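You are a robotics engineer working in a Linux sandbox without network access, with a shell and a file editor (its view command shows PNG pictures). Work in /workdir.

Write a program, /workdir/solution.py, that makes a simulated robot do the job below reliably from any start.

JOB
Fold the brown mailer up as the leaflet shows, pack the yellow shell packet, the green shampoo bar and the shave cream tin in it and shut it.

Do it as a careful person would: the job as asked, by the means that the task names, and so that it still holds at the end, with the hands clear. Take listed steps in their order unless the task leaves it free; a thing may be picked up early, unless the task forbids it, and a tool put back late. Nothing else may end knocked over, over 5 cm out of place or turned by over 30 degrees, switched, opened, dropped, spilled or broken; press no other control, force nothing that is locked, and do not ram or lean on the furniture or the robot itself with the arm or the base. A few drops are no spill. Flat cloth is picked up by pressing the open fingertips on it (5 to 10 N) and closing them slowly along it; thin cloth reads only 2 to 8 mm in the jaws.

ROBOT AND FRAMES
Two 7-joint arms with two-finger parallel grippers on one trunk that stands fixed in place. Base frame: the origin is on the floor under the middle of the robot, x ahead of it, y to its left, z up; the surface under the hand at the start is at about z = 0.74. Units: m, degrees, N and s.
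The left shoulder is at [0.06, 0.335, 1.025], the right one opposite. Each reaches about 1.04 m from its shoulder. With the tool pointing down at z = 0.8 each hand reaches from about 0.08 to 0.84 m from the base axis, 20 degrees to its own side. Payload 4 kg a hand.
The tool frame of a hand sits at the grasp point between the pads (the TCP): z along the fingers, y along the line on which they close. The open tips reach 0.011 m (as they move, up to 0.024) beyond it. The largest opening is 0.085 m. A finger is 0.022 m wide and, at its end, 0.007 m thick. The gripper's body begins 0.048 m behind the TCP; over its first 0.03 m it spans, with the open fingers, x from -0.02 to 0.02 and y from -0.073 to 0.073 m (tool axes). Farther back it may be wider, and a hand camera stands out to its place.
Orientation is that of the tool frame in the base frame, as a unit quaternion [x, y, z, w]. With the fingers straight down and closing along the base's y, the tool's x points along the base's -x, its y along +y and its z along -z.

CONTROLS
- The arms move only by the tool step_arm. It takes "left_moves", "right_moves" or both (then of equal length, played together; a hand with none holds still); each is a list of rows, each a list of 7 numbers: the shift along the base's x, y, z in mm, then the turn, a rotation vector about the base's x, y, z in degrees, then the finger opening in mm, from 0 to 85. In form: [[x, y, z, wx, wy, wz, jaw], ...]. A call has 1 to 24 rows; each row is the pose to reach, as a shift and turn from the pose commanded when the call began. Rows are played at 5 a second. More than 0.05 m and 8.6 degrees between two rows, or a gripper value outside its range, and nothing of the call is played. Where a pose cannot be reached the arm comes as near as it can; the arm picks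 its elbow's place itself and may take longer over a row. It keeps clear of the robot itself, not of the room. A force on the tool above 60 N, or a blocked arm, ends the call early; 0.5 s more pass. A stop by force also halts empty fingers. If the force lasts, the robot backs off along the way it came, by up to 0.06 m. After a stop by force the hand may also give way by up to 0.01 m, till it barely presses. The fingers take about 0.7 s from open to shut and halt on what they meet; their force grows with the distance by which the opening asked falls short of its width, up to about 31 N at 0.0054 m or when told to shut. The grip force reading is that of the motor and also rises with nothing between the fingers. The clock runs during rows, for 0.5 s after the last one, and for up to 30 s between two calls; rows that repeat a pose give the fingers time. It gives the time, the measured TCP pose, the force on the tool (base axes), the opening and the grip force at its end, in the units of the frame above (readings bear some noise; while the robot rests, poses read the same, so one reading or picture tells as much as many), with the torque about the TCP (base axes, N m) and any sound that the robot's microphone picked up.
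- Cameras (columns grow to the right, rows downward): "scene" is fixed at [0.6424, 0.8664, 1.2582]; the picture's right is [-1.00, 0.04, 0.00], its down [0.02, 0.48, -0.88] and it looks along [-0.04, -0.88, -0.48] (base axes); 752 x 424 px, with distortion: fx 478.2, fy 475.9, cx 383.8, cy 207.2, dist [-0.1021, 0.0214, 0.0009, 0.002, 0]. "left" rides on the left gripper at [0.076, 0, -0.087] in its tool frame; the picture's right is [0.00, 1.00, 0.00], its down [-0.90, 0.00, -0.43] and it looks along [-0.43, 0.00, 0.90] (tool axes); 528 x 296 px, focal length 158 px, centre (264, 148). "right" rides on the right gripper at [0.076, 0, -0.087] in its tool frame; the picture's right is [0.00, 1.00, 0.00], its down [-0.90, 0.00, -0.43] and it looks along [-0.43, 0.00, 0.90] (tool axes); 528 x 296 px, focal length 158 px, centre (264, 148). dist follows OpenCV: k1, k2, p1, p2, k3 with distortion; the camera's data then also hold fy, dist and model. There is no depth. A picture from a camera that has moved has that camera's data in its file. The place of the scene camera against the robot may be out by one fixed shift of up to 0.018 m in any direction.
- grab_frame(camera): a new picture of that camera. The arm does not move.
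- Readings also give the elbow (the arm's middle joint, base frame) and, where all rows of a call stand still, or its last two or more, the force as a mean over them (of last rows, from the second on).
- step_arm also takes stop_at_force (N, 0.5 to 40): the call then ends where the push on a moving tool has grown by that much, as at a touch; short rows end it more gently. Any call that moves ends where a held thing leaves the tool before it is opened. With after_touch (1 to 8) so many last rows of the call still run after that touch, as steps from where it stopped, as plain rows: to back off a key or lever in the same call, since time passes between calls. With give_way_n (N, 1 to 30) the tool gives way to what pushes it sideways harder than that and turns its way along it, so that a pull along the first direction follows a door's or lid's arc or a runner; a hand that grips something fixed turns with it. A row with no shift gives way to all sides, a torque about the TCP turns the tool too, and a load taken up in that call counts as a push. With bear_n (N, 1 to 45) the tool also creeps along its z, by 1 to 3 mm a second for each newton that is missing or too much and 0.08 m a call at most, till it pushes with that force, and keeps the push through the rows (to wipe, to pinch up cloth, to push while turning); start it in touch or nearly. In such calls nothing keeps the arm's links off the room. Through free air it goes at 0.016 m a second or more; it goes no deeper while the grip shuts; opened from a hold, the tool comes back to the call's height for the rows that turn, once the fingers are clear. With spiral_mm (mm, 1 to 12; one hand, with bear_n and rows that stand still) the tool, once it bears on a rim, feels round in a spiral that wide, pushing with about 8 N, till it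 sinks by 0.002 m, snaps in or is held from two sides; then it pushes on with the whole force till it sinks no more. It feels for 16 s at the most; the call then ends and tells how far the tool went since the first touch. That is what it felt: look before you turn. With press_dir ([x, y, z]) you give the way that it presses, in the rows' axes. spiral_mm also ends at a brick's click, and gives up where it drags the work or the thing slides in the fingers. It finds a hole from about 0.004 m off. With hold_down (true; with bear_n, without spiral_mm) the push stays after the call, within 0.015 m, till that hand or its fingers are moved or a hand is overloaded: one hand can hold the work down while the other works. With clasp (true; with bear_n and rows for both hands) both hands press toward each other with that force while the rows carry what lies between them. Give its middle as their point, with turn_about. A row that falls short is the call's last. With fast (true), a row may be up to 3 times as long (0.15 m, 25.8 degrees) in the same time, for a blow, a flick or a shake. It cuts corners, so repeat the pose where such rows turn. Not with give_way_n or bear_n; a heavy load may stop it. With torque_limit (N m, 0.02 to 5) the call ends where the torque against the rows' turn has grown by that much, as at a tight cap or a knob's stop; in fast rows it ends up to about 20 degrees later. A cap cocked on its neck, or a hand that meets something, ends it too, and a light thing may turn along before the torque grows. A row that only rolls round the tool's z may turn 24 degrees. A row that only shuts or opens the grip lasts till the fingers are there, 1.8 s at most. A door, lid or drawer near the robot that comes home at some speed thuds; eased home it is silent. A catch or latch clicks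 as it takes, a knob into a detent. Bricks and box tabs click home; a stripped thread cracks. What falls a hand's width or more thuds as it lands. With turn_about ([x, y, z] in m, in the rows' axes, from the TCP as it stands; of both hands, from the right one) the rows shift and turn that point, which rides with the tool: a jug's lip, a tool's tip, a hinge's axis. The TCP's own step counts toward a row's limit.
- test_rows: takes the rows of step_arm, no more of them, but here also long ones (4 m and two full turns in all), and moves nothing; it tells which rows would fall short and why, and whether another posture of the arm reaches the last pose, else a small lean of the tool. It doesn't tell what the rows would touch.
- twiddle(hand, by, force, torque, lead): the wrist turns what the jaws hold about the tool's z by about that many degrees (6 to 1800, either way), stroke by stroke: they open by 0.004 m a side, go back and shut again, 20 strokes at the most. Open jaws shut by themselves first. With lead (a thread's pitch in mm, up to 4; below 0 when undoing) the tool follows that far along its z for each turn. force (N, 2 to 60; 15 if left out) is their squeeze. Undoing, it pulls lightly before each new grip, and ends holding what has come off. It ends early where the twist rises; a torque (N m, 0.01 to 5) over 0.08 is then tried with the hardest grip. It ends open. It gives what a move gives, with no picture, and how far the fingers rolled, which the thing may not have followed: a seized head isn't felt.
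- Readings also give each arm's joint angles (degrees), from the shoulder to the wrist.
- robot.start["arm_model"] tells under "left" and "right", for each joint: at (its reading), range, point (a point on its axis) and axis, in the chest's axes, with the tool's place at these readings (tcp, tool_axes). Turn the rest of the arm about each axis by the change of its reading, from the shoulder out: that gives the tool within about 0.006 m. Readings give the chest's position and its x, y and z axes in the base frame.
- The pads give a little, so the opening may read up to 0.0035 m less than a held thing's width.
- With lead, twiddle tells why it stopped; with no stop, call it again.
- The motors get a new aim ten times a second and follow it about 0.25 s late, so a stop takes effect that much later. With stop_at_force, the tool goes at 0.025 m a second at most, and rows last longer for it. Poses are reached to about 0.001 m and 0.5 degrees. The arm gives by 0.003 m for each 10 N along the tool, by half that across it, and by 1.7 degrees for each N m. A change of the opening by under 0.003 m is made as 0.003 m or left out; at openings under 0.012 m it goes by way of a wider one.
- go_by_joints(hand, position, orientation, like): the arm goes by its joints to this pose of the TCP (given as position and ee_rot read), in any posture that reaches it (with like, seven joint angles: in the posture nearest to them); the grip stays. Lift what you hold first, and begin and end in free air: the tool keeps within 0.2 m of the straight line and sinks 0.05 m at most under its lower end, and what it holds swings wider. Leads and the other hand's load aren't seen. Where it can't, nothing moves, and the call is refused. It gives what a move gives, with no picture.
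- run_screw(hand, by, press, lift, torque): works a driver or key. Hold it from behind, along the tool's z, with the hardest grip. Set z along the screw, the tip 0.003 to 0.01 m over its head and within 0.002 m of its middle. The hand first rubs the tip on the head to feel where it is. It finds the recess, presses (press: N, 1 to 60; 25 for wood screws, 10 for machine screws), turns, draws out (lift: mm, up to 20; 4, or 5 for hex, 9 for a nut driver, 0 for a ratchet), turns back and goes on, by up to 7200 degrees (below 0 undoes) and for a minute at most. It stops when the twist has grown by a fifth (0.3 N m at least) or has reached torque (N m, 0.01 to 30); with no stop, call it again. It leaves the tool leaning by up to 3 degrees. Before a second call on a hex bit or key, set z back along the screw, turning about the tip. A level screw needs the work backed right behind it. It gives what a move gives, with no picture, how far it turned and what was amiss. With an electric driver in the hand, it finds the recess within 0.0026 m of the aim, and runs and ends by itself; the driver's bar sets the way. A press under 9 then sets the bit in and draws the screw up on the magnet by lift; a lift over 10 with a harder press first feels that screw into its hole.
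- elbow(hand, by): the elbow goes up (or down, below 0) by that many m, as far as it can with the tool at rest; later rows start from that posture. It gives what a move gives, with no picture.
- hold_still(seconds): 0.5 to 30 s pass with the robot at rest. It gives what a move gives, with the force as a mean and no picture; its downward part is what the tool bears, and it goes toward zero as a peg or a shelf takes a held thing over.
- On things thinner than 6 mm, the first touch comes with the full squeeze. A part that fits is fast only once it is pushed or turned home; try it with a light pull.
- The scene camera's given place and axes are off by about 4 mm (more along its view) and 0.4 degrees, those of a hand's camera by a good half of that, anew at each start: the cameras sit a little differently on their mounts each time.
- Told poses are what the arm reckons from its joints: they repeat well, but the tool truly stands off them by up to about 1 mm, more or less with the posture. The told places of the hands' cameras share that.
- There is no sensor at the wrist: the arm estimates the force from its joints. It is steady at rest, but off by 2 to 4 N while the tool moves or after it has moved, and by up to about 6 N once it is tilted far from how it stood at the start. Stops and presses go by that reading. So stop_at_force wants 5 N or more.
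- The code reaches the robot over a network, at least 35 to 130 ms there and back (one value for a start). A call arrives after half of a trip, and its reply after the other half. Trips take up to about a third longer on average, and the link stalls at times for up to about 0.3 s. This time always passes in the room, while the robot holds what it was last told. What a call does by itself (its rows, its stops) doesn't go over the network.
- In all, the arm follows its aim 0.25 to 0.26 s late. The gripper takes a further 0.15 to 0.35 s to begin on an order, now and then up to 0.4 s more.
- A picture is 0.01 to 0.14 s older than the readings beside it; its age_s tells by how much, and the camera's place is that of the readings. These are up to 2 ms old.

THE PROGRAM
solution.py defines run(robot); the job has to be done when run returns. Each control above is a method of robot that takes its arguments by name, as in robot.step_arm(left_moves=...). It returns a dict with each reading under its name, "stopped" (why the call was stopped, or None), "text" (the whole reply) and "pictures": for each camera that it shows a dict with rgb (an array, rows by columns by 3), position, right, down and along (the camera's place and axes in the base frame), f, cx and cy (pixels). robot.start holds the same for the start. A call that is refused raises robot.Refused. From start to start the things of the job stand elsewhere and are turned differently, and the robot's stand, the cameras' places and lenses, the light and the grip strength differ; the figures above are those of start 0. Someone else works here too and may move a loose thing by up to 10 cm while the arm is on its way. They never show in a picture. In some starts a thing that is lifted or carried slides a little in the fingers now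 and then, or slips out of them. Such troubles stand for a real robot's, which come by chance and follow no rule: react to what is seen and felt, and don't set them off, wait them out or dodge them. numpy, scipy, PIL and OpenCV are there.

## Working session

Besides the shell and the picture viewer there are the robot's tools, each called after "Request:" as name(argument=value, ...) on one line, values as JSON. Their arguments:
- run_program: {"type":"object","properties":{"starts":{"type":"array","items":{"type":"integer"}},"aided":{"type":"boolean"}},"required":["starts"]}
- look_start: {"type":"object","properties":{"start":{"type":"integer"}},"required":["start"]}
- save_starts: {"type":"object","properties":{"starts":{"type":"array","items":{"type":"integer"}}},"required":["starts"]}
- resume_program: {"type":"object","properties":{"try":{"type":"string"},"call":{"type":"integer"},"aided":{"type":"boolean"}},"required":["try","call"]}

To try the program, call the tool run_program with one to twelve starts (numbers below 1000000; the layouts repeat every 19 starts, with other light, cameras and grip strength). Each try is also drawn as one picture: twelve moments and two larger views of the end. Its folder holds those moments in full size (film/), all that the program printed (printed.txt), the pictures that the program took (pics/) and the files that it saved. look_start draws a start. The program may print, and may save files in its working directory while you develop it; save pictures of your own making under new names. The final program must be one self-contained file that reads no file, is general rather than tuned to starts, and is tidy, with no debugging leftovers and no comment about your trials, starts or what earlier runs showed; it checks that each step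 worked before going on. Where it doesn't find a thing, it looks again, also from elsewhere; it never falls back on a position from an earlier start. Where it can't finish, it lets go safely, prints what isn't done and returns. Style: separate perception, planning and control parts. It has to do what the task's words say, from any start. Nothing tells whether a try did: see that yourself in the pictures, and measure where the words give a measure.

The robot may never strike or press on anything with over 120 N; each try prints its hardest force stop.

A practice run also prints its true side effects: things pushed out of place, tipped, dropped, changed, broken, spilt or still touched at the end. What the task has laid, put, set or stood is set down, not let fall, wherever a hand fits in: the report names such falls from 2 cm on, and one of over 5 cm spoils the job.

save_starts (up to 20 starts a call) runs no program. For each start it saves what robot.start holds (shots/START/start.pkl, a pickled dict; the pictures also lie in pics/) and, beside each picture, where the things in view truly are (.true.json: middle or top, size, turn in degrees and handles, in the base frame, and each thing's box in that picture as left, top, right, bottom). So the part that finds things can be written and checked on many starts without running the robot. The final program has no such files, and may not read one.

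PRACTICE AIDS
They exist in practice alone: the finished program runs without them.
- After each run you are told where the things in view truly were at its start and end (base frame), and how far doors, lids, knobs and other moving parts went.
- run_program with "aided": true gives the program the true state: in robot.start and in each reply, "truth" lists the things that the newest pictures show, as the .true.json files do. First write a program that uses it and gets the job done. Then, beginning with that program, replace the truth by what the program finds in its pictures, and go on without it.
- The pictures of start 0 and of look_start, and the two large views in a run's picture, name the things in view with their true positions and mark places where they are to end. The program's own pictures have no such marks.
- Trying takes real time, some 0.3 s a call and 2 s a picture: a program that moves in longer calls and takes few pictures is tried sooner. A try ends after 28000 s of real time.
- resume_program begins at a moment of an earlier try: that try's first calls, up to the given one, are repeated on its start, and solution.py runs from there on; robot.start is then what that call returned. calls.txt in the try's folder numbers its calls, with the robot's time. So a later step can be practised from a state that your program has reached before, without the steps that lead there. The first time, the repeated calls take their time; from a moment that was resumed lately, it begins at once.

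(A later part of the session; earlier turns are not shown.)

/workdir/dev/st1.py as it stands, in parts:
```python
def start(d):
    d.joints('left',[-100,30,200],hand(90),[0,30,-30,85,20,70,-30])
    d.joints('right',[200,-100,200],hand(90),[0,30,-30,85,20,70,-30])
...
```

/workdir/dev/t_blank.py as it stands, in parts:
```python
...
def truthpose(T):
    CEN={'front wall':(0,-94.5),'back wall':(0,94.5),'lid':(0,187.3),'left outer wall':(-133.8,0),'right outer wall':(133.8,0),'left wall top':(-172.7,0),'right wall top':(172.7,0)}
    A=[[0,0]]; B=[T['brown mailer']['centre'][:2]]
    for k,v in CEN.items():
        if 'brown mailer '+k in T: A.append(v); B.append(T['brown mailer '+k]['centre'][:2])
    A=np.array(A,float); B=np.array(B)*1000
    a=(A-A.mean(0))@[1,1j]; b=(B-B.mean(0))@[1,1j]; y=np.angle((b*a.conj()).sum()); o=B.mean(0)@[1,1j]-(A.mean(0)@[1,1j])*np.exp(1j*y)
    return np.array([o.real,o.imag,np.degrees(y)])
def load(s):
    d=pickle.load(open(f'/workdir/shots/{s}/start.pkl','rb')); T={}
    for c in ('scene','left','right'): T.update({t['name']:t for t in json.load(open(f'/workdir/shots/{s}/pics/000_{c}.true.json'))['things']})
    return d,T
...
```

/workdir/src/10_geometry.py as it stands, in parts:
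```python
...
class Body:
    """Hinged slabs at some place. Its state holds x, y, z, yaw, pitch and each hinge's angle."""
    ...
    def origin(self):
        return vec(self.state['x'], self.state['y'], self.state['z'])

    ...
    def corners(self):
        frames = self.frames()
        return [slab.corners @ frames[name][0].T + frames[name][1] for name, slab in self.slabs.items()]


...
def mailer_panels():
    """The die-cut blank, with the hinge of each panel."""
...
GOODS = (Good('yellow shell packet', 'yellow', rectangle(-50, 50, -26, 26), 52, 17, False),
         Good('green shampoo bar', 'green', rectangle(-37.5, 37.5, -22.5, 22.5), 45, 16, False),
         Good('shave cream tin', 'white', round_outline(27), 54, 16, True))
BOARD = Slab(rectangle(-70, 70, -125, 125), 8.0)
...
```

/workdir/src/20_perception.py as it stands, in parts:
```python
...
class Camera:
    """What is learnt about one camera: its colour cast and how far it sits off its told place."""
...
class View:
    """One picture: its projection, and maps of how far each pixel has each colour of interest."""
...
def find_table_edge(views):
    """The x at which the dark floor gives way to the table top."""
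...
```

```bash
cd /workdir; cat dev/mock.py dev/shape.py dev/t_blank.py dev/t_goods.py dev/t_maps.py; ls shots shots/0 shots/0/pics
```

```text
import sys,pickle,json,numpy as np,importlib.util
sys.path.insert(0,'/workdir/dev')
from kin import *; import shape as S
class Mock:
    class Refused(Exception): pass
    def __init__(s,start=0,q=None,things=None):
        d=pickle.load(open(f'/workdir/shots/{start}/start.pkl','rb')); s.A=arms(start); s.d=d
        s.q=q or {h:np.array(d[h+'_joint angles']) for h in s.A}; s.cmd={h:s.A[h].fk(s.q[h])[:2] for h in s.A}; s.jaw={h:85 for h in s.A}
        s.things=things or [x for x in json.load(open(f'/workdir/shots/{start}/pics/000_scene.true.json'))['things'] if 'now' not in x]
        s.t=0; s.n=0; s.start=dict(d,**s.reply()); s.start['pictures']=d['pictures']
    def reply(s,text='',stopped=None):
        r={'stopped':stopped,'text':'time_s: 0'+text,'time_s':s.t,'truth':s.things,'pictures':{}}
        for h in s.A:
            p,R=s.cmd[h]; r.update({h+'_position':list(p/1000),h+'_ee_rot':list(Rot.from_matrix(R).as_quat()),h+'_wrist_force':[0,0,0],h+'_mean force':[0,0,0],h+'_gripper_width':s.jaw[h]/1000,h+'_finger_force':0,h+'_joint angles':list(np.round(s.q[h]))})
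        return r
    def bodies(s,h): return S.hand_bodies(*s.cmd[h],s.jaw[h])
    def step_arm(s,left_moves=None,right_moves=None,**o):
        s.n+=1; M={h:np.array(m,float) for h,m in(('left',left_moves),('right',right_moves)) if m is not None}; c0=dict(s.cmd); warn={}; hit={}
        for i in range(len(next(iter(M.values())))):
            s.t+=.2
            for h,m in M.items():
                p=c0[h][0]+m[i,:3]; R=Rot.from_rotvec(m[i,3:6],degrees=True).as_matrix()@c0[h][1]
                lo=S.low(S.hand_bodies(p,R,m[i,6]))
                if 'stop_at_force' in o and lo[0]<743 and p[2]<s.cmd[h][0][2]-.5:
                    p[2]+=743-lo[0]; s.cmd[h]=(p,R); return s.reply(stopped='changed by as much')
                s.q[h],e,a=s.A[h].ik(s.q[h],p,R); s.cmd[h]=(p,R); s.jaw[h]=m[i,6]
                if e>2 or a>1: warn[h+' reach']=f'{h} reach row {i} {e:.0f}mm {a:.0f}deg q={np.round(s.q[h])}'
                if lo[0]<738 or (lo[0]<748 and lo[1][:3] not in('pad','bac')): warn[h+' low']=f'{h} low {lo} row {i}'
                el=s.A[h].fk(s.q[h])[2][3]
                if el[2]<900: warn[h+' elbow']=f'{h} elbow {np.round(el)}'
            if getattr(s,'exp',None):
                e0,e1,t=s.exp[i]; ang={k:e0.get(k,0)*(1-t)+v*t for k,v in e1.items()}; o_,R_=s.box
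                B=[(P,R_@R,o_+R_@p) for P,R,p in S.box_bodies(ang)]; s.B=B
                for h in s.A:
                    for dd,a,b in S.near(s.bodies(h),B,2):
                        if a[:4] in('pad+','pad-','back') and a!='backbox' and (dd>-1.5 or not ang): continue
                        key=h[0]+':'+a+'/'+b
                        if key not in hit or dd<hit[key][0]: hit[key]=(dd,i)
            n=S.near(s.bodies('left'),s.bodies('right'),10)
            if n and n[0][0]<warn.get('d',(99,))[0]: warn['d']=n[0]+(i,)
        s.t+=.5
        old=getattr(s,'old',{}); s.old=dict(hit); hit={k:v for k,v in hit.items() if k not in old or v[0]<old[k][0]-1}
        if warn or hit: print('   MOCK',s.n,*warn.values(),*[f'{k}={v[0]}@{v[1]}' for k,v in sorted(hit.items(),key=lambda x:x[1])[:7]])
        return s.reply()
    def go_by_joints(s,hand,position,orientation,like=None):
        s.n+=1; p=np.array(position)*1000; R=Rot.from_quat(orientation).as_matrix()
        s.q[hand],e,a=s.A[hand].ik(like if like is not None else s.q[hand],p,R,200); s.cmd[hand]=(p,R); s.t+=4
        if e>2: print('   MOCK gbj short',e)
        return s.reply()
    def elbow(s,hand,by): s.n+=1; s.t+=2; s.q[hand]=s.A[hand].raised(s.q[hand]); print('   MOCK elbow',s.n,hand); return s.reply()
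    def hold_still(s,seconds): s.n+=1; s.t+=seconds; return s.reply()
    def grab_frame(s,camera): s.n+=1; return {'pictures':{camera:s.d['pictures'][camera]},'stopped':None,'text':''}
if __name__=='__main__':
    sp=importlib.util.spec_from_file_location('sol','/workdir/solution.py'); m=importlib.util.module_from_spec(sp); sp.loader.exec_module(m)
    m.MOCK=int(sys.argv[2]) if len(sys.argv)>2 else 1; r=Mock(int(sys.argv[1]) if len(sys.argv)>1 else 0); m.run(r); print('time',r.t,{h:np.round(r.q[h]) for h in r.q})
import numpy as np, cv2
from scipy.spatial.transform import Rotation as Rot
from scipy.spatial import ConvexHull
X,Y,Z=np.eye(3)
def rot(ax,deg): return Rot.from_rotvec(np.asarray(ax,float)/np.linalg.norm(ax)*deg,degrees=True).as_matrix()
def tipz(jaw):
    y=37.0-(85.4-jaw)/2
    return np.sqrt(57.5**2-y*y)-44.0+11.0
def boxv(x0,x1,y0,y1,z0,z1): return np.array([[x,y,z] for x in(x0,x1) for y in(y0,y1) for z in(z0,z1)],float)
def link(a,b,r,hx):
    t=np.arange(8)*np.pi/4
    return np.array([[x,c[0]+r*np.cos(u),c[1]+r*np.sin(u)] for c in (a,b) for u in t for x in(-hx,hx)])
def cyl(r,z0,z1): return np.array([[r*np.cos(u),r*np.sin(u),z] for u in np.arange(12)*np.pi/6 for z in(z0,z1)])
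class Poly:
    def __init__(s,name,V):
        s.name=name; h=ConvexHull(V); s.V=V[h.vertices]; s.eq=np.unique(np.round(h.equations,5),axis=0)
        s.faces=[]; pts=[]
        for e in s.eq:
            f=s.V[abs(s.V@e[:3]+e[3])<.02]
            if len(f)<3: continue
            c=f.mean(0); u=f[0]-c; u/=np.linalg.norm(u); v=np.cross(e[:3],u)
            f=f[np.argsort(np.arctan2((f-c)@v,(f-c)@u))]; s.faces.append(f)
            for a,b in zip(f,np.roll(f,1,0)):
                n=int(np.linalg.norm(a-b)/3)+1; pts.append(a+(b-a)*np.arange(n)[:,None]/n)
        s.pts=np.unique(np.round(np.vstack(pts),1),axis=0); s.c=s.V.mean(0); s.r=np.linalg.norm(s.V-s.c,axis=1).max()
    def sd(s,P): return (P@s.eq[:,:3].T+s.eq[:,3]).max(1)
_H={}
def hand_parts(jaw):
    jaw=round(jaw)
    if jaw in _H: return _H[jaw]
    t=tipz(jaw); h=jaw/2; P=[]
    ang=np.arctan2(t-11+44,37-(85.4-jaw)/2)-np.arctan2(44,37)
    de=(30.6+31.5*np.cos(ang)+4.1*np.sin(ang),-83.5+31.5*np.sin(ang)-4.1*np.cos(ang))
    for sg,n in ((1,'+'),(-1,'-')):
        m=np.array([1,sg,1])
        P+= [Poly('pad'+n,boxv(-11,11,h,h+7,t-37.5,t)*m),Poly('back'+n,boxv(-11,11,h+7,h+14.5,t-42,t-6.5)*m),
             Poly('foll'+n,link((h+7.5,t-44.5),(h+25.5,t-51),6.5,13.5)*m),Poly('spring'+n,link((13.2,-77.5),(h+7.5,t-44.5),6.5,19.5)*m),
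             Poly('coup'+n,link((h+25.5,t-51),de,6.5,11)*m),Poly('drv'+n,link((30.6,-83.5),de,6.5,6)*m)]
    P+=[Poly('palm',np.vstack([boxv(-15,15,-16,16,-64,-63),boxv(-17,17,-43,43,-92,-88),cyl(37.5,-105,-104)])),Poly('wrist',cyl(39,-250,-104)),
        Poly('wrist2',cyl(46,-355,-250)),Poly('camera',np.array([[x,y,z] for x,z in((100,-111),(90,-87),(66,-97),(77,-122)) for y in(-13,13)],float)),
        Poly('stalk',np.array([[x,y,z] for x,z in((36,-125),(36,-135),(72,-108),(72,-116)) for y in(-8,8)],float)),
        Poly('vision',boxv(35,80,-46,46,-168,-142)),Poly('backbox',boxv(-57,-33,-19,19,-127,-86))]
    _H[jaw]=P; return P
T=3.0
def rect(x0,x1,y0,y1): return [(x0,y0),(x1,y0),(x1,y1),(x0,y1)]
def mir(p,sx,sy): return [(x*sx,y*sy) for x,y in p]
EAR=[(95,61.5),(146,61.5),(150,65),(150,112),(125,126),(95,127.5)]
WING=[(87,131),(100,134),(120,145),(135,160),(150,180),(150,216),(87,238)]
PANELS={'base':(None,None,None,rect(-98.3,98.3,-59,59)),
 'F':('base',(0,-59),(-1,0,0),rect(-95,95,-130,-59)),'B':('base',(0,59),(1,0,0),rect(-95,95,59,130)),
 'LID':('B',(0,130),(1,0,0),rect(-87,87,130,244.6)),
 'T':('LID',(0,244.6),(1,0,0),[(-83,244.6),(83,244.6),(83,290),(77,304),(64,309),(-64,309),(-77,304),(-83,290)])}
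for n,sx in(('L',-1),('R',1)):
    ax=(0,-sx,0)
    PANELS[n+'FE']=('F',(95*sx,0),ax,mir(EAR,sx,-1)); PANELS[n+'BE']=('B',(95*sx,0),ax,mir(EAR,sx,1))
    PANELS[n+'O']=('base',(98.3*sx,0),ax,mir(rect(98.3,169.2,-60,60),sx,1))
    PANELS[n+'T']=(n+'O',(169.2*sx,0),ax,mir(rect(169.2,176.2,-56,56),sx,1))
    PANELS[n+'I']=(n+'T',(176.2*sx,0),ax,mir([(176.2,-55.5),(245.5,-53),(245.5,53),(176.2,55.5)],sx,1))
    PANELS[n+'W']=('LID',(87*sx,0),ax,mir(WING,sx,1))
PP={k:Poly(k,np.array([[x,y,z] for x,y in v[3] for z in(0,T)],float)) for k,v in PANELS.items()}
def frames(ang):
    F={}
    for k,(par,pv,ax,_) in PANELS.items():
        if par is None: F[k]=(np.eye(3),np.zeros(3)); continue
        R,t=F[par]; r=rot(ax,ang.get(k,0)); p=np.array([*pv,T/2]); F[k]=(R@r,t+R@(p-r@p))
    return F
def box_bodies(ang): return [(PP[k],R,t) for k,(R,t) in frames(ang).items()]
def hand_bodies(p,R,jaw): return [(P,R,p) for P in hand_parts(jaw)]
def dist(a,b,far=15):
    (A,Ra,ta),(B,Rb,tb)=a,b
    if np.linalg.norm(Ra@A.c+ta-Rb@B.c-tb)>A.r+B.r+far: return 1e3
    R=Rb.T@Ra; t=Rb.T@(ta-tb)
    V=A.V@R.T+t
    if (V@B.eq[:,:3].T+B.eq[:,3]).min(0).max()>far: return 1e3
    return min(B.sd(A.pts@R.T+t).min(),A.sd((B.pts-t)@R).min())
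def near(As,Bs,lim=3):
    out=[]
    for a in As:
        for b in Bs:
            d=dist(a,b,lim+1)
            if d<lim: out.append((round(float(d),1),a[0].name,b[0].name))
    return sorted(out)
def low(As): return min((round(float((P.V@R.T+t)[:,2].min()),1),P.name) for P,R,t in As)
def render(groups,az=-70,el=25,c=(0,20,90),s=1.0,size=(520,420)):
    a,e=np.radians([az,el]); v=np.array([np.cos(a)*np.cos(e),np.sin(a)*np.cos(e),np.sin(e)]); r=np.array([-np.sin(a),np.cos(a),0]); u=np.cross(v,r)
    W,H=size; im=np.full((H,W,3),235,np.uint8); zb=np.full((H,W),-1e9); gx,gy=np.meshgrid(np.arange(W),np.arange(H))
    for bodies,col in groups:
        for P,R,t in bodies:
            for f in P.faces:
                f=f@R.T+t-c; n=np.cross(f[1]-f[0],f[2]-f[0]); n/=np.linalg.norm(n)+1e-9
                if n@v<=1e-3: continue
                q=np.c_[W/2+s*f@r,H/2-s*f@u]; m=np.zeros((H,W),np.uint8); qi=np.round(q).astype(np.int32)
                cv2.fillConvexPoly(m,qi,1); cv2.polylines(m,[qi],True,2)
                k=np.linalg.lstsq(np.c_[q,np.ones(len(q))],f@v,rcond=None)[0]; i=m>0
                z=np.clip(k[0]*gx[i]+k[1]*gy[i]+k[2],(f@v).min(),(f@v).max()); ok=z>zb[i]-.3
                ys,xs=gy[i][ok],gx[i][ok]; zb[ys,xs]=z[ok]
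                im[ys,xs]=(np.array(col)*(0.6+0.4*abs(n@np.array([.3,-.5,.81]))))*np.where(m[ys,xs]==2,.55,1)[:,None]
    return im
import pickle,json,time,numpy as np
exec(open('/workdir/src/10_geometry.py').read()+open('/workdir/src/20_perception.py').read())
np.set_printoptions(precision=2,suppress=True,linewidth=220)
def truthpose(T):
    CEN={'front wall':(0,-94.5),'back wall':(0,94.5),'lid':(0,187.3),'left outer wall':(-133.8,0),'right outer wall':(133.8,0),'left wall top':(-172.7,0),'right wall top':(172.7,0)}
    A=[[0,0]]; B=[T['brown mailer']['centre'][:2]]
    for k,v in CEN.items():
        if 'brown mailer '+k in T: A.append(v); B.append(T['brown mailer '+k]['centre'][:2])
    A=np.array(A,float); B=np.array(B)*1000
    a=(A-A.mean(0))@[1,1j]; b=(B-B.mean(0))@[1,1j]; y=np.angle((b*a.conj()).sum()); o=B.mean(0)@[1,1j]-(A.mean(0)@[1,1j])*np.exp(1j*y)
    return np.array([o.real,o.imag,np.degrees(y)])
def load(s):
    d=pickle.load(open(f'/workdir/shots/{s}/start.pkl','rb')); T={}
    for c in ('scene','left','right'): T.update({t['name']:t for t in json.load(open(f'/workdir/shots/{s}/pics/000_{c}.true.json'))['things']})
    return d,T
if __name__=='__main__':
  for s in range(19):
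    d,T=load(s); tp=truthpose(T); t0=time.time()
    V=[View(d['pictures'][c],Camera(d['pictures'][c])) for c in ('left','right')]
    b=find_blank(V); t1=time.time()
    f=refine(b,V[:1],PLACE); e=np.array([f.body.state[k] for k in ('x','y','yaw')])-tp
    g=refine(f.body,V,PLACE,[v.camera for v in V]); e2=np.array([g.body.state[k] for k in ('x','y','yaw')])-tp
    print(s,tp,e,f'{f.agreement:.2f} {f.count}',e2,f'{g.agreement:.2f}',vec(*V[0].camera.state.values()),f'{t1-t0:.1f}s {time.time()-t1:.1f}s')
from t_blank import *
res={}
for s in range(19):
    d,T=load(s); t0=time.time()
    V=[View(d['pictures'][c],Camera(d['pictures'][c])) for c in ('left','right')]
    b=find_blank(V); g=refine(b,V,PLACE,[v.camera for v in V]); b=g.body
    o=Outline(b,V[0],2); e=o.misfit(b)
    scale=np.linalg.norm(V[0].project(o.placed(b,np.array([1,0,0.])))-V[0].project(o.placed(b)),axis=1)
    for p,ee,f,sc in zip(o.local,e,o.found,scale):
        if f and abs(ee)<1.5: res.setdefault((abs(p[0]),p[1]),[]).append(-ee/sc)
    edge=find_table_edge(V); bd=find_board(V); out=[s,edge]
    def err(b,n,per):
        if b is None: return None
        t=T.get(n)
        return t and np.r_[b.origin[:2]-np.array(t['centre'][:2])*1000,wrap(b.state['yaw']-t['yaw'],per)].round(1)
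    out.append(err(bd,'brown goods board',180))
    for gd in GOODS: out.append(err(find_good(gd,V,748,lambda P:np.linalg.norm((P-bd.origin)[...,:2],axis=-1)<160),gd.name,.01 if gd.round else 180))
    print(*out,f'{time.time()-t0:.1f}')
K=sorted(res,key=lambda k:(round(k[1]/1),k[0]))
print(' '.join(f'({k[0]:.0f},{k[1]:.0f}){np.mean(res[k]):+.1f}' for k in K if len(res[k])>4))
from t_blank import *
import sys
rows=[]
for s in map(int,sys.argv[1:]):
    d,T=load(s); V=[View(d['pictures'][c],Camera(d['pictures'][c])) for c in ('left','right')]
    v=V[1]; rgb=d['pictures']['right']['rgb']
    a=np.dstack([v.shade['card'].clip(0,1),v.shade['green'],v.shade['yellow']])*255
    b=np.dstack([v.shade['board'],v.shade['white'],~v.known])*255
    rows.append(np.hstack([rgb,a,b]).astype(np.uint8))
cv2.imwrite('/workdir/tmp/a.png',np.vstack(rows)[...,::-1])
shots:
0
1
10
11
12
13
14
15
16
17
18
2
3
4
5
6
7
8
9

shots/0:
pics
start.pkl

shots/0/pics:
000_left.json
000_left.png
000_left.true.json
000_right.json
000_right.png
000_right.true.json
000_scene.json
000_scene.png
000_scene.true.json
```

View /workdir/start0/pics/000_scene.png

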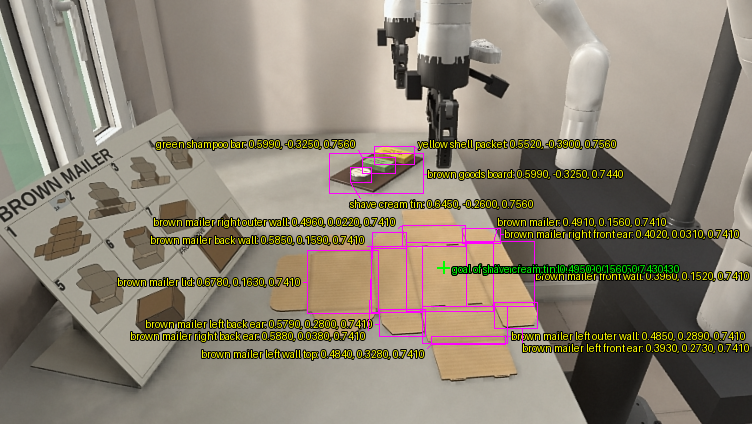

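```bash
cd /workdir; cat runs/031_start12/printed.txt | tr -s ' ' | cut -c1-190 | head -70
```

```text
#1 92s l: tip[-0.3 15.8 44.5] F[0.6 5. 8.9] w0 box[0. -1.] -90.0/0 B138 LID1 RBE-3 F88 RFE-23 LBE-3
#2 97s l: tip[-0.5 8.2 34.1] F[-1.8 3.4 25.9] w0 box[0. -1.] -90.0/0 B151 LID-1 F82 RBE-35 LBE-35 RFE-23
#3 101s l: tip[-0.3 3.3 23.8] F[-2.4 1.6 28.7] w0 box[0. -1.] -90.0/0 B162 LID-19 F77 LBE-76 RBE-76 RFE-23
#4 105s l: tip[-0.3 3.2 23.4] F[-2.5 1.5 29.2] w0 box[0. -1.] -90.0/0 B162 LID-20 F76 LBE-78 RBE-78 RFE-23
#5 106s l: tip[-1.4 80.3 50.9] F[-0.8 -1.4 -0.6] w0 box[0. -1.] -90.0/0 B98 LID-6 RBE-43 LBE-43 RFE-23
#7 114s elbow l: tip[-164.3 -20.3 82.9] F[-1.8 -1. 0.8] w0 box[-0.2 -1.] -90.0/0 RBE-43 LFE-23 RFE-23 LBE-43
#9 119s elbow l: tip[-40.7 -100.1 64.9] F[-2.7 -0.7 0.] w0 box[-0.1 -1.] -90.0/0 F77 LFE-23 RBE-43 RFE-23 LID-6
#10 120s l: tip[-19.9 -103.2 42.8] F[-1.7 -0.9 -0.7] w0 box[-0.1 -1.] -90.0/0 F77 LFE-23 RBE-43 RFE-23 B98 LID-6
#11 121s l: tip[-20.4 -50.2 55.8] F[-3.2 -1.4 1.7] w0 box[-0.1 -1.] -90.0/0 F110 LFE-23 RBE-43 RFE-23 LID-6 B98
#12 122s l: tip[-20.2 -18.4 36.5] F[-0.7 -4.1 7.8] w0 box[-0.1 -0.3] -90.2/0 F147 B98 LFE-25 RFE-25 LID-6 RBE-43 LBE-43
#13 126s l: tip[-20.2 -11.6 23.1] F[-4.4 -8.2 22.5] w0 box[-0.1 -0.3] -90.2/0 F162 LFE-75 B98 RBE-43 RFE-75 LID-6 LBE-43
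#14 131s l: tip[-20.1 -11.5 22.3] F[-5. -9.1 26.9] w0 box[-0.1 -0.3] -90.2/0 F163 LFE-79 B98 RBE-43 LID-6 RFE-79 LBE-43
#15 135s l: tip[-20.1 -11.4 22.3] F[-5.1 -9. 27.3] w0 box[-0.1 -0.3] -90.2/0 F163 LFE-79 B98 RBE-43 LID-6 RFE-79 LBE-43
#16 137s l: tip[-23.4 -84.4 56.] F[-2.8 -0.6 1.4] w0 box[-0.1 -0.3] -90.2/0 F98 LFE-45 RBE-43 RFE-45 LID-6 B98
#17 140s l: tip[-203.6 40.8 58.1] F[-1.2 -1.6 0.8] w0 box[0. -0.4] -90.2/0 RBE-43 LBE-43 RFE-45
ears
#19 144s l: tip[-77.4 33.4 16.1] F[-4.2 -2.1 0.7] w0 box[0.8 -2.8] -89.5/0 LBE143 LT1 B85 RBE-43 LFE-45
#20 148s wait3 box[0.8 -2.8] -89.5/0 LBE142 LT1 B84 RBE-43 LFE-45
#21 150s l: tip[-178. 34.1 30.7] F[-3.7 -1.8 1.] w0 box[0.8 -2.8] -89.5/0 LT1 LBE80 RBE-43 RFE-45 LFE-45
#23 155s elbow l: tip[-125.5 -108.8 22.5] F[-2.7 -1. 0.1] w0 box[0. 0.] -89.5/0 LFE-45 RBE-43 LT1 RFE-45 F97 LBE80
#25 158s l: tip[-77.7 -33.2 16.7] F[-5.6 -0.7 0.2] w0 box[0.8 4.6] -90.6/0 LFE147 LBE80 LT1 F85 RBE-43 RFE-45
#26 162s wait3 box[0.8 4.6] -90.6/0 LFE147 LBE80 LT1 F84 RBE-43 RFE-45
#27 164s l: tip[-179.4 -34.4 31.1] F[-1.6 -0.9 1.3] w0 box[0.8 4.2] -90.6/0 LT1 LFE83 RBE-43 LBE80 RFE-45
#29 172s elbow l: tip[-80. -15.8 100.4] F[0.5 0.7 1.] w14 box[0. -0.1] -90.5/0 LFE83 LBE80 RBE-43 LID-6 F83 RFE-45
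#30 174s l: tip[-47.9 -5.6 12.8] F[0. -0.8 -0.6] w14 box[0. 0.] -90.6/0 LFE83 LBE80 F83 B84 RBE-43 RFE-45 LT1
#32 178s l: tip[-48.1 -4.4 2.4] F[-2.2 -5.2 29.2] w14 box[0. 0.] -90.6/0 LFE83 LBE80 F83 B84 RBE-43 LT1 RFE-45
#33 179s l: tip[-48.1 -4.3 2.3] F[-0.8 -2. 29.8] w14 box[0. 0.] -90.6/0 LFE83 LBE80 F83 B84 RBE-43 LT1 RFE-45
#35 187s elbow r: tip[211.2 -11.3 55.5] F[0.9 -1.3 -1.8] w17 box[0.2 -1.4] -91.5/0 LFE83 LBE80 F83 B84 LT1 RFE-45 LID-6
#37 190s elbow r: tip[211.5 -4.5 43.8] F[-0.6 -0.1 -1.8] w0 box[0.2 -1.4] -91.5/0 LFE83 LBE80 F83 B84 LT1 RBE-43 RFE-45
#39 193s elbow r: tip[211.4 15.7 36.8] F[-1.4 -1. -1.7] w0 box[0.2 -1.4] -91.5/0 LFE83 LBE80 F83 B84 LT1 RBE-43 LID-6
#40 194s r: tip[211.4 25.6 33.8] F[-1.1 -0.7 -2.8] w0 box[0.2 -1.4] -91.5/0 LFE83 LBE80 F83 B84 RBE-43 LT1 LID-6
#43 199s r: tip[75.9 32.7 15.9] F[0.1 -1.9 -1.3] w0 box[-0.1 -0.6] -91.7/0 RBE140 LFE83 LBE80 F83 B87 RFE-45
#44 203s wait3 box[-0.1 -0.6] -91.7/0 RBE138 LFE83 LBE80 F83 B87 RFE-45
#46 205s elbow r: tip[85.9 29.4 15.3] F[-0.6 -1.6 -1.5] w0 box[-0.1 -0.2] -91.9/0 RBE120 LFE83 LBE80 F83 B84 RFE-45
#47 207s r: tip[177.6 31.8 30.7] F[-1. -1.4 -1.8] w0 box[-0.2 -0.2] -91.9/0 LFE83 LBE80 F83 B84 RBE79 LT1
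#49 212s r: tip[76.8 -33.3 15.9] F[1. -1.5 -1.1] w0 box[-0.6 1.] -91.5/0 RFE140 LFE83 LBE80 RBE79 F90 B84 LT1
#50 215s wait3 box[-0.6 1.] -91.5/0 RFE139 LFE83 LBE80 RBE79 F89 B84 LT1
#51 218s r: tip[179.3 -33.1 30.4] F[-0.8 -2.4 -0.1] w0 box[-0.6 1.] -91.5/0 LFE83 LBE80 F87 B84 RFE78 RBE79 LT1
chain
#53 222s r: tip[257.2 -2. -0.2] F[7.7 -2.7 0.6] w15 box[0. 0.] -91.5/0 LFE83 LBE80 F87 B84 LT1 LID-7
#54 225s r: tip[256.1 -2.1 4.4] F[9.7 -3.7 -0.2] w15 box[-0.3 -0.] -91.5/0 RI3 LFE83 LBE80 F87 B84 RT3 LT1 LID-7
#55 228s r: tip[256.2 1.3 4.3] F[9.8 -3.2 3.2] w15 box[-0.3 -0.2] -91.4/0 RI4 LFE83 LBE80 F87 B84 RT4 LT1 LID-7
#56 231s r: tip[244.8 1.4 7.8] F[0.5 -2. -2.6] w15 box[-0.4 -0.3] -91.4/0 RI4 LFE83 LBE80 F87 B84 RT4 RO6 LT1 LID-7
#57 232s r: tip[196.9 -1. 83.2] F[0.2 -1.2 -2.9] w0 box[-0.4 -0.4] -91.7/0 RI8 LFE83 LBE80 F85 RT9 B84 RO38 LT1 RFE80
#58 234s r: tip[106.5 -0.9 60.9] F[4. -3. -2.] w0 box[-0.2 -0.4] -91.0/0 RO91 LFE83 RFE93 RBE92 LBE80 F84 B82
#59 237s wait2 box[-0.2 -0.4] -91.0/0 RO91 LFE83 RFE93 RBE92 LBE80 F84 B82
 lost 2
#61 240s r: tip[108.9 -8. 96.5] F[0.3 -1.5 -2.2] w0 box[-0.2 -0.4] -91.0/0 RI2 RT3 LFE83 LBE80 F84 RO86 B82 RFE89 RBE89
#62 242s r: tip[114.4 -6.9 91.5] F[0.1 -2.1 -2.7] w15 box[-0.2 -0.4] -91.0/0 RI2 RT3 LFE83 LBE80 F84 RO87 RFE89 B82 RBE89
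#63 242s r: tip[104.3 -5.5 90.7] F[2.7 -1.7 0.3] w22 box[-0.2 -0.4] -91.0/0 RI7 RT10 LFE83 LBE80 RO90 F84 RFE90 B82 RBE90
#64 244s r: tip[98.6 -5.1 85.2] F[2.6 -2.5 2.2] w29 box[-0.2 -0.4] -91.0/0 RT28 RI11 LFE83 LBE80 RO91 RFE97 F84 B82 RBE96
#65 245s r: tip[93. -5.2 79.2] F[3.6 -1. 2.7] w32 box[-0.2 -0.4] -91.0/0 RT54 RI11 LFE83 RO91 RFE98 LBE80 F84 RBE96 B82
#66 246s r: tip[87.9 -5.7 74.9] F[2.5 -0.6 2.6] w27 box[-0.2 -0.4] -91.0/0 RT74 RI10 RO91 LFE83 RFE95 LBE80 F84 RBE94 B82
#67 247s r: tip[86.3 -6.2 72.4] F[1.4 -1.6 5.9] w27 box[-0.2 -0.4] -91.0/0 RT79 RI15 RO91 RFE95 LFE83 LBE80 RBE94 F84 B82
#68 248s r: tip[85.1 -6. 66.6] F[2. -2.2 7.9] w31 box[-0.2 -0.4] -91.0/0 RT84 RI32 RO91 RFE93 LFE83 LBE80 RBE94 F84 B83
#69 249s r: tip[85.5 -5.7 59.6] F[4.3 -2.7 14.4] w32 box[-0.2 -0.4] -91.0/0 RT87 RI58 RO91 RFE93 LFE83 RBE94 LBE80 F84 B84
 lost 0
#72 254s elbow r: tip[86.1 -7.6 46.5] F[-0.4 -0.6 -0.3] w30 box[-0.2 -0.4] -91.0/0 RT91 RI54 RO89 RFE89 RBE89 LFE83 LBE80 F84 B84
#73 255s r: tip[87.1 -7.7 43.1] F[-1. -0. 0.9] w28 box[-0.2 -0.4] -91.0/0 RT92 RI58 RO89 RFE89 RBE89 LFE83 LBE80 F85 B85
#74 256s r: tip[89.3 -7.7 32.7] F[-0.4 -2.1 3.8] w22 box[-0.2 -0.4] -91.0/0 RT94 RI70 RO89 RFE89 RBE90 LFE83 LBE80 F85 B85
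#75 258s r: tip[90.1 -7.4 31.5] F[-0.6 -4.8 16.1] w20 box[-0.2 -0.4] -91.0/0 RI80 RT87 RO89 RFE89 RBE89 LFE83 LBE80 F85 B85
#76 259s r: tip[90.6 -7.4 31.6] F[3.5 -7.2 26.1] w19 box[-0.2 -0.4] -91.0/0 RI83 RT84 RO89 RFE89 RBE89 LFE83 LBE80 F85 B85
#77 261s r: tip[92.6 -8.7 16.9] F[-2.5 -2.3 0.1] w24 box[-0.4 -0.4] -91.7/0 RO89 RI93 RFE89 RT78 RBE89 LFE83 LBE80 F85 B85 LT1
#78 263s r: tip[95. -30.1 110.4] F[-0.1 0.8 0.2] w24 box[-0.2 -0.4] -91.0/0 LFE83 LBE80 RI50 F85 B85 RT54 RFE83 RO51 RBE83
```

```bash
cd /workdir/dev; cat > /tmp/lay.py <<'E'
from t_blank import *
ims=[]
for s in range(19):
    d,T=load(s); tp=truthpose(T)
    V=[View(d['pictures'][c],Camera(d['pictures'][c])) for c in ('left','right')]
    e=find_table_edge(V); b=T['brown goods board']
    bd=Body({'b':BOARD},'board',x=b['centre'][0]*1000,y=b['centre'][1]*1000,yaw=b['yaw'])
    others={k:(np.round(np.array(t['centre'][:2])*1000),np.round(np.array(t.get('size',[0]))*1000),t.get('yaw')) for k,t in T.items() if not k.startswith('brown') and k not in [g.name for g in GOODS]}
    print(s,tp.round(),'edge',e,'board',bd.origin[:2].round(),round(b['yaw']),'left',bd.corners()[0][:,1].max().round(),others)
    im=np.full((260,200,3),255,np.uint8)
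    def P(p): p=np.asarray(p); return np.round(np.c_[(p[:,0]-100)/4,(620-p[:,1])/4.4]).astype(np.int32)
    for c in Body(mailer_panels(),'card',x=tp[0],y=tp[1],yaw=tp[2]).corners(): cv2.fillPoly(im,[P(c[:len(c)//2])],(120,180,220))
    cv2.fillPoly(im,[P(bd.corners()[0][:4])],(40,60,90)); cv2.polylines(im,[P([(e,-600),(e,700)])],False,(0,0,0))
    x=np.clip(e+200,430,485); y=max(150,bd.corners()[0][:,1].max()+275)
    for c in Body(mailer_panels(),'card',x=x,y=y,yaw=-90).corners(): cv2.polylines(im,[P(c[:len(c)//2])],True,(255,0,0))
    cv2.putText(im,str(s),(2,14),0,.5,(0,0,255)); ims.append(im)
ims+= [ims[0]*0+255]*2
cv2.imwrite('/workdir/tmp/a.png',np.vstack([np.hstack(ims[i*7:i*7+7]) for i in range(3)]))
E
cp /tmp/lay.py t_lay.py; python3 t_lay.py; python3 -c "
import json;print([t for t in json.load(open('/workdir/shots/0/pics/000_scene.true.json'))['things'] if 'mailer ' not in t['name']])"
```

```text
0 [491. 156. -88.] edge 358.0 board [ 599. -325.] 145 left -182.0 {}
1 [418. 198. -70.] edge 268.0 board [ 518. -262.] 100 left -171.0 {}
2 [530.  45. -67.] edge 319.0 board [ 523. -339.] -64 left -221.0 {}
3 [ 435.   73. -133.] edge 208.0 board [ 458. -313.] 56 left -185.0 {}
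4 [362. 245. -86.] edge 277.0 board [ 360. -211.] 13 left -73.0 {}
5 [594. 189. -35.] edge 364.0 board [ 624. -215.] -7 left -82.0 {}
6 [ 436.  178. -111.] edge 313.0 board [ 611. -247.] 154 left -104.0 {}
7 [562. 131. -18.] edge 361.0 board [ 654. -146.] 86 left -67.0 {}
8 [450. 199. -59.] edge 319.0 board [ 432. -163.] -105 left -63.0 {}
9 [408. 309. -58.] edge 331.0 board [ 430. -133.] 77 left -37.0 {}
10 [444. 263. -93.] edge 268.0 board [ 517. -121.] -152 left 22.0 {}
11 [ 428.  175. -109.] edge 304.0 board [ 510. -218.] -144 left -76.0 {}
12 [478. 144. -90.] edge 385.0 board [ 591. -260.] 84 left -177.0 {}
13 [ 409.  266. -100.] edge 316.0 board [ 614. -136.] 99 left -47.0 {}
[{'name': 'brown mailer', 'centre': [0.491, 0.156, 0.741], 'size': [0.196, 0.118, 0.003], 'yaw': -88.0, 'tilt': 0, 'foot_top_z': [0.74, 0.743], 'box': [406, 242, 493, 311]}, {'name': 'yellow shell packet', 'centre': [0.552, -0.39, 0.756], 'size': [0.1, 0.052, 0.017], 'yaw': 145.0, 'tilt': 0, 'foot_top_z': [0.748, 0.765], 'box': [374, 146, 414, 164]}, {'name': 'green shampoo bar', 'centre': [0.599, -0.325, 0.756], 'size': [0.075, 0.045, 0.016], 'yaw': 145.0, 'tilt': 0, 'foot_top_z': [0.748, 0.764], 'box': [362, 157, 395, 173]}, {'name': 'shave cream tin', 'centre': [0.645, -0.26, 0.756], 'size': [0.054, 0.054, 0.016], 'yaw': 145.0, 'tilt': 0, 'foot_top_z': [0.748, 0.764], 'box': [350, 167, 371, 182]}, {'name': 'brown goods board', 'centre': [0.599, -0.325, 0.744], 'size': [0.14, 0.25, 0.008], 'yaw': 145.0, 'tilt': 0, 'foot_top_z': [0.74, 0.748], 'box': [329, 153, 423, 193]}]Traceback (most recent call last):
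  File "/workdir/dev/t_lay.py", line 6, in <module>
    e=find_table_edge(V); b=T['brown goods board']
                            ~^^^^^^^^^^^^^^^^^^^^^
KeyError: 'brown goods board'
```

View /workdir/tmp/a.png

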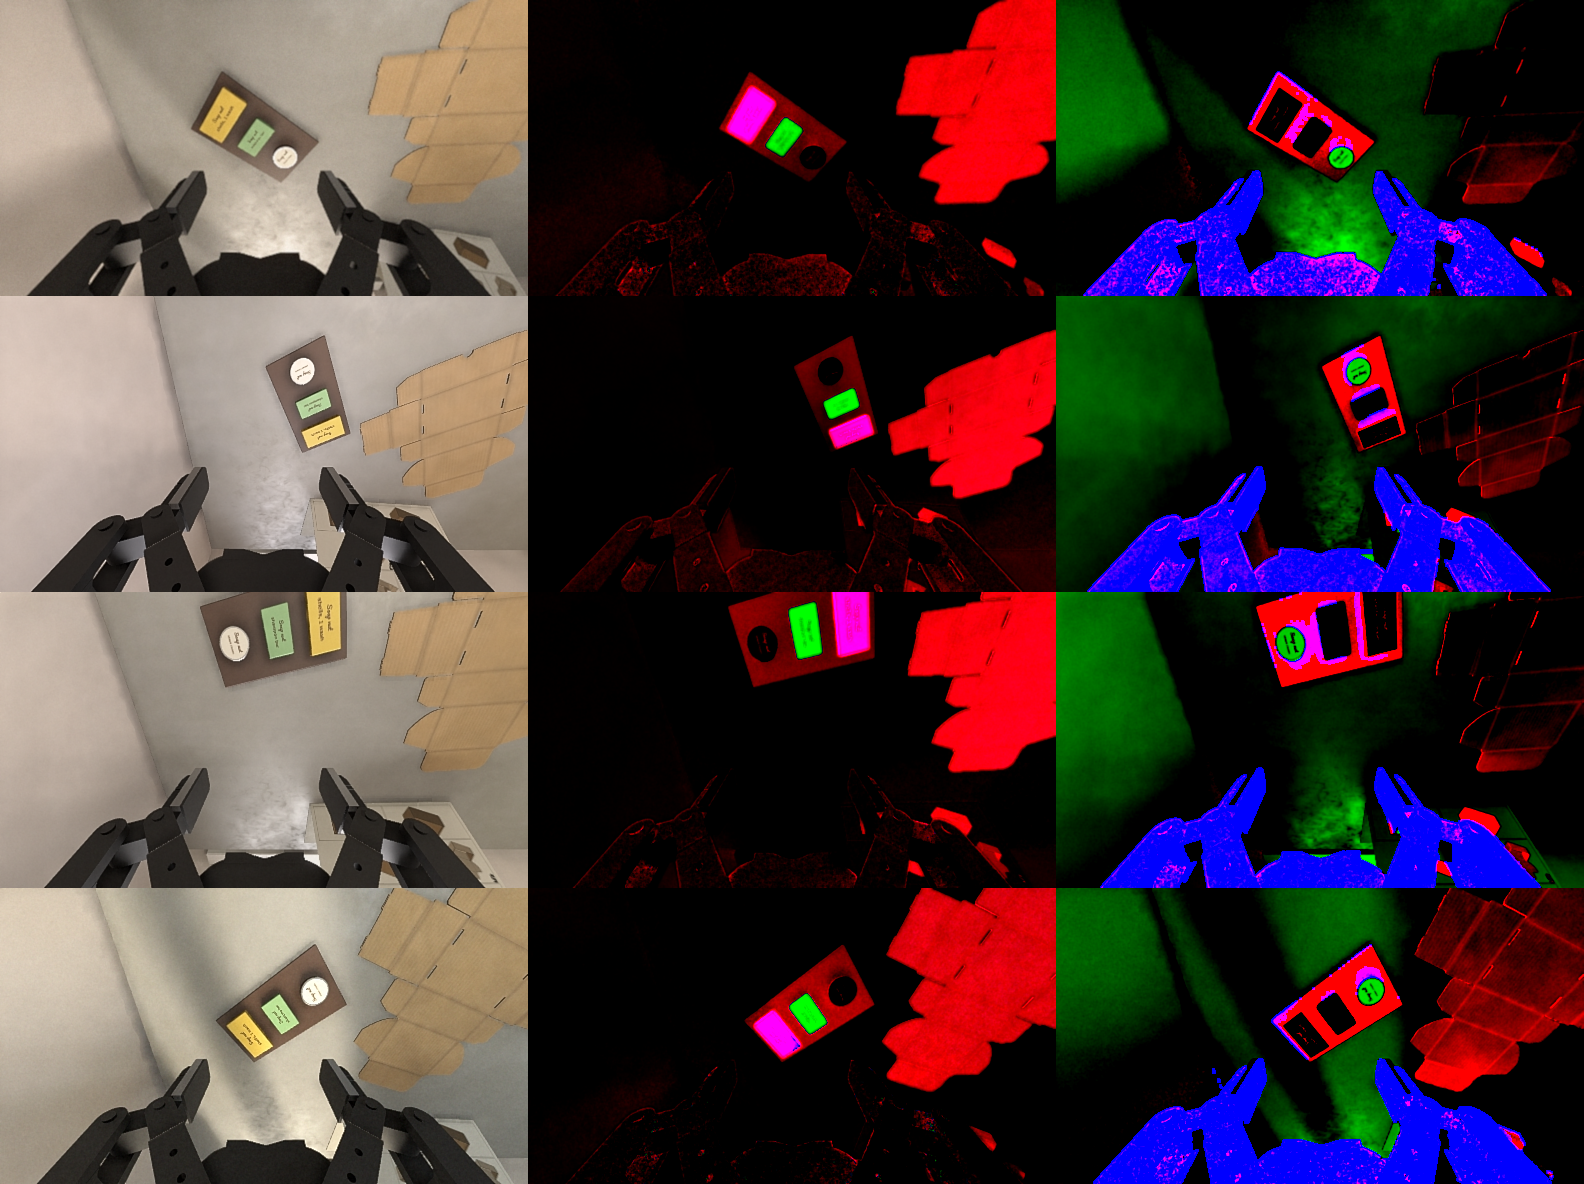

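```bash
cd /workdir/dev; sed -i "s/b=T\['brown goods board'\]/b=T.get('brown goods board') or dict(T['green shampoo bar'])/; s/,others)/)/" t_lay.py; python3 t_lay.py | tail -5
```

```text
14 [471. 112. -68.] edge 268.0 board [ 552. -264.] 152 left -121.0
15 [456. 247. -69.] edge 262.0 board [ 480. -180.] 126 left -50.0
16 [507.  48. -21.] edge 331.0 board [ 526. -295.] 23 left -153.0
17 [447. 290. -80.] edge 316.0 board [ 530. -152.] -26 left -9.0
18 [ 442.  300. -103.] edge 346.0 board [ 587. -139.] -45 left -1.0
```

View /workdir/tmp/a.png

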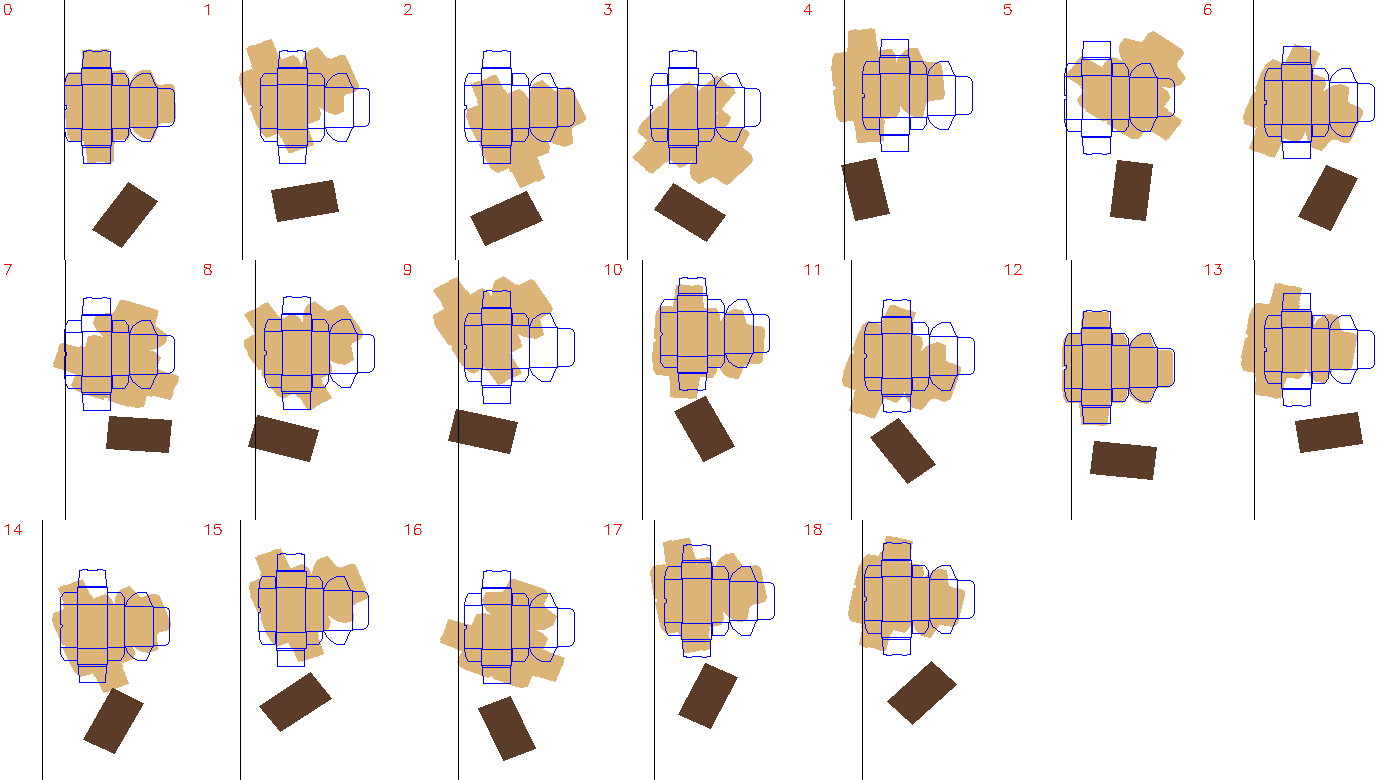

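```bash
cd /workdir; tr -s ' ' < runs/035_start12/printed.txt | cut -c1-170; sed -n 133,141p runs/035_start12/calls.txt | cut -c1-110; echo; tr -s ' ' < runs/033_start12/printed.txt | cut -c1-150 | tail -14 | head -9; python3 - <<'E'
import pickle
d=pickle.load(open('/workdir/shots/3/start.pkl','rb')); print({k:(v if k not in('pictures','arm_model','text') else '..') for k,v in d.items()}); print({k:(v if k!='rgb' else 0) for k,v in d['pictures']['scene'].items()})
E
```

```text
#1 315s l: tip[-85.1 -8.3 12.7] F[-0.3 -1.2 10.4] w32 box[0. 0.] -91.0/0 LI64 LO90 LFE90 LT97 RI86 RO90 RBE90 RT93 F88 B88 LID-7
#2 316s l: tip[-89. -8.2 13.6] F[2.7 -0.1 7.1] w22 box[0. 0.] -91.0/0 LI88 LO90 LFE90 LT80 RI86 RO90 RBE90 RT93 F88 B88 LID-7
 ! heard: click, click
 lost 1
#4 319s l: tip[-93.2 -8.2 10.5] F[1. -0.1 1.3] w14 box[0. 0.] -91.0/0 LI98 LO90 LFE90 LT81 RI86 RO90 RBE90 RT93 F89 B89 LID-7
#5 320s l: tip[-95.2 -8.5 11.] F[0.5 -2.3 1.6] w9 box[0. 0.] -91.0/0 LO90 LI99 LFE90 LT81 RI86 RO90 RBE90 RT93 F89 B89 LID-7
42.1 0.0091
#6 323s l: tip[-95.7 -8.1 12.2] F[2.3 -0.4 -6.5] w9 box[0. 0.] -92.0/0 LO90 LI99 LFE90 LT81 RI86 RO90 RBE90 RT93 F89 B89 LID-7
41.4 0.0091
#7 327s l: tip[-95.8 -7.7 10.7] F[-2.2 -11.5 40.] w9 box[0. 0.] -92.0/0 LO90 LI99 LFE90 LT82 RI86 RO90 RBE90 RT93 F89 B89 LID-7
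#8 329s l: tip[-95.7 -8.3 8.5] F[2. 1. 3.9] w24 box[0. 0.] -92.0/0 LFE90 LI86 LO90 RI86 LT93 RO90 RBE90 RT93 F89 B89 LID-7
#9 330s l: tip[-96. -33.5 104.8] F[-1.6 -0. -0.9] w24 box[0. 0.] -92.0/0 RI86 RO90 RBE90 RT93 LT93 F89 B89 LFE90 LI86 LO90 LID-7
133 300.4 s step_arm
134 301.9 s step_arm
135 304.5 s hold_still
136 307.4 s step_arm
137 310.2 s step_arm
138 313.1 s step_arm
139 314.8 s step_arm
140 316.0 s step_arm
141 317.7 s step_arm

 lost 0
#19 302s l: tip[-106.6 -0.5 60.8] F[-6.4 -1.7 1.3] w0 box[-0. 1.] -91.0/0 RI86 LO90 RO90 RFE90 LFE90 RBE90 LBE90 RT93 F88
#20 304s wait2 box[-0. 1.] -91.0/0 RI86 LO90 RO90 RFE90 LFE90 RBE90 LBE90 RT93 F88
#21 307s l: tip[-108.1 -8.5 96.4] F[-1.9 -0.9 1.4] w0 box[-0. 1.] -91.0/0 LI1 RI86 LT2 RO90 RFE90 RBE90 RT93 F88 LO87 B88 LFE89
#22 310s l: tip[-87.9 -6.5 69.8] F[-1.9 -0.7 4.] w27 box[-0. 1.] -91.0/0 LT92 RI86 LI8 RO90 RFE90 LO90 LFE90 RBE90 RT93 LBE90 F88
#23 313s l: tip[-82. -7.4 28.7] F[1.4 1. 1.9] w36 box[-0. 1.] -91.0/0 LI50 LO90 LFE90 LT99 RI86 RO90 LBE90 RFE90 RBE90 RT93 F88
#24 315s l: tip[-93.6 -8.8 28.] F[3.3 0.7 0.6] w15 box[0. 0.] -91.0/0 LI101 LFE90 LO90 LT72 RI86 RO90 LBE90 RFE90 RBE90 RT93 F88
#25 316s l: tip[-93.6 -8.7 28.] F[2.8 -4.9 20.1] w15 box[0. 0.] -91.0/0 LI101 LFE90 LO90 LT72 RI86 RO90 LBE90 RFE90 RBE90 RT93 F88
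#26 319s l: tip[-94.7 -30.7 101.] F[-0.1 0.6 0.8] w24 box[0. 0.] -91.0/0 RI86 RO90 RFE90 RBE90 LT71 RT93 F88 B88 LFE90 LI104 LO90
{'stopped': None, 'text': '..', 'time_s': 0.0, 'left_position': [0.3751, 0.0218, 1.0409], 'left_ee_rot': [0.001, 1.0, -0.001, -0.001], 'left_wrist_force': [0.0, 0.0, 0.0], 'left_wrist_torque': [0.0, 0.0, 0.0], 'left_gripper_width': 0.0851, 'left_finger_force': 0.1, 'left_joint angles': [41.4, 18.9, -3.9, 84.5, 1.2, 76.7, 134.8], 'left_elbow': [0.1652, 0.2442, 1.423], 'right_position': [0.5009, -0.3649, 1.0], 'right_ee_rot': [-0.001, 1.0, 0.0, 0.0], 'right_wrist_force': [0.0, 0.0, 0.0], 'right_wrist_torque': [0.0, 0.0, 0.0], 'right_gripper_width': 0.0851, 'right_finger_force': 0.0, 'right_joint angles': [34.8, 28.5, 61.0, 91.4, -25.6, 75.3, -150.2], 'right_elbow': [0.234, -0.2189, 1.3919], 'chest position': [0.0, 0.0001, 1.025], 'chest axes': [[1.0, 0.0004, 0.0], [-0.0004, 1.0, 0.0], [0.0, 0.0, 1.0]], 'pictures': '..', 'arm_model': '..'}
{'position': array([-0.0202,  1.0992,  1.1325]), 'right': array([-0.8662, -0.4996,  0.    ]), 'down': array([-0.1097,  0.1902, -0.9756]), 'along': array([ 0.4874, -0.8451, -0.2196]), 'f': 538.0, 'cx': 383.8, 'cy': 207.2, 'fy': 535.4, 'dist': array([-0.1021,  0.0214,  0.0009,  0.002 ,  0.    ]), 'model': 'radial', 'age_s': 0.098, 'rgb': 0}
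```

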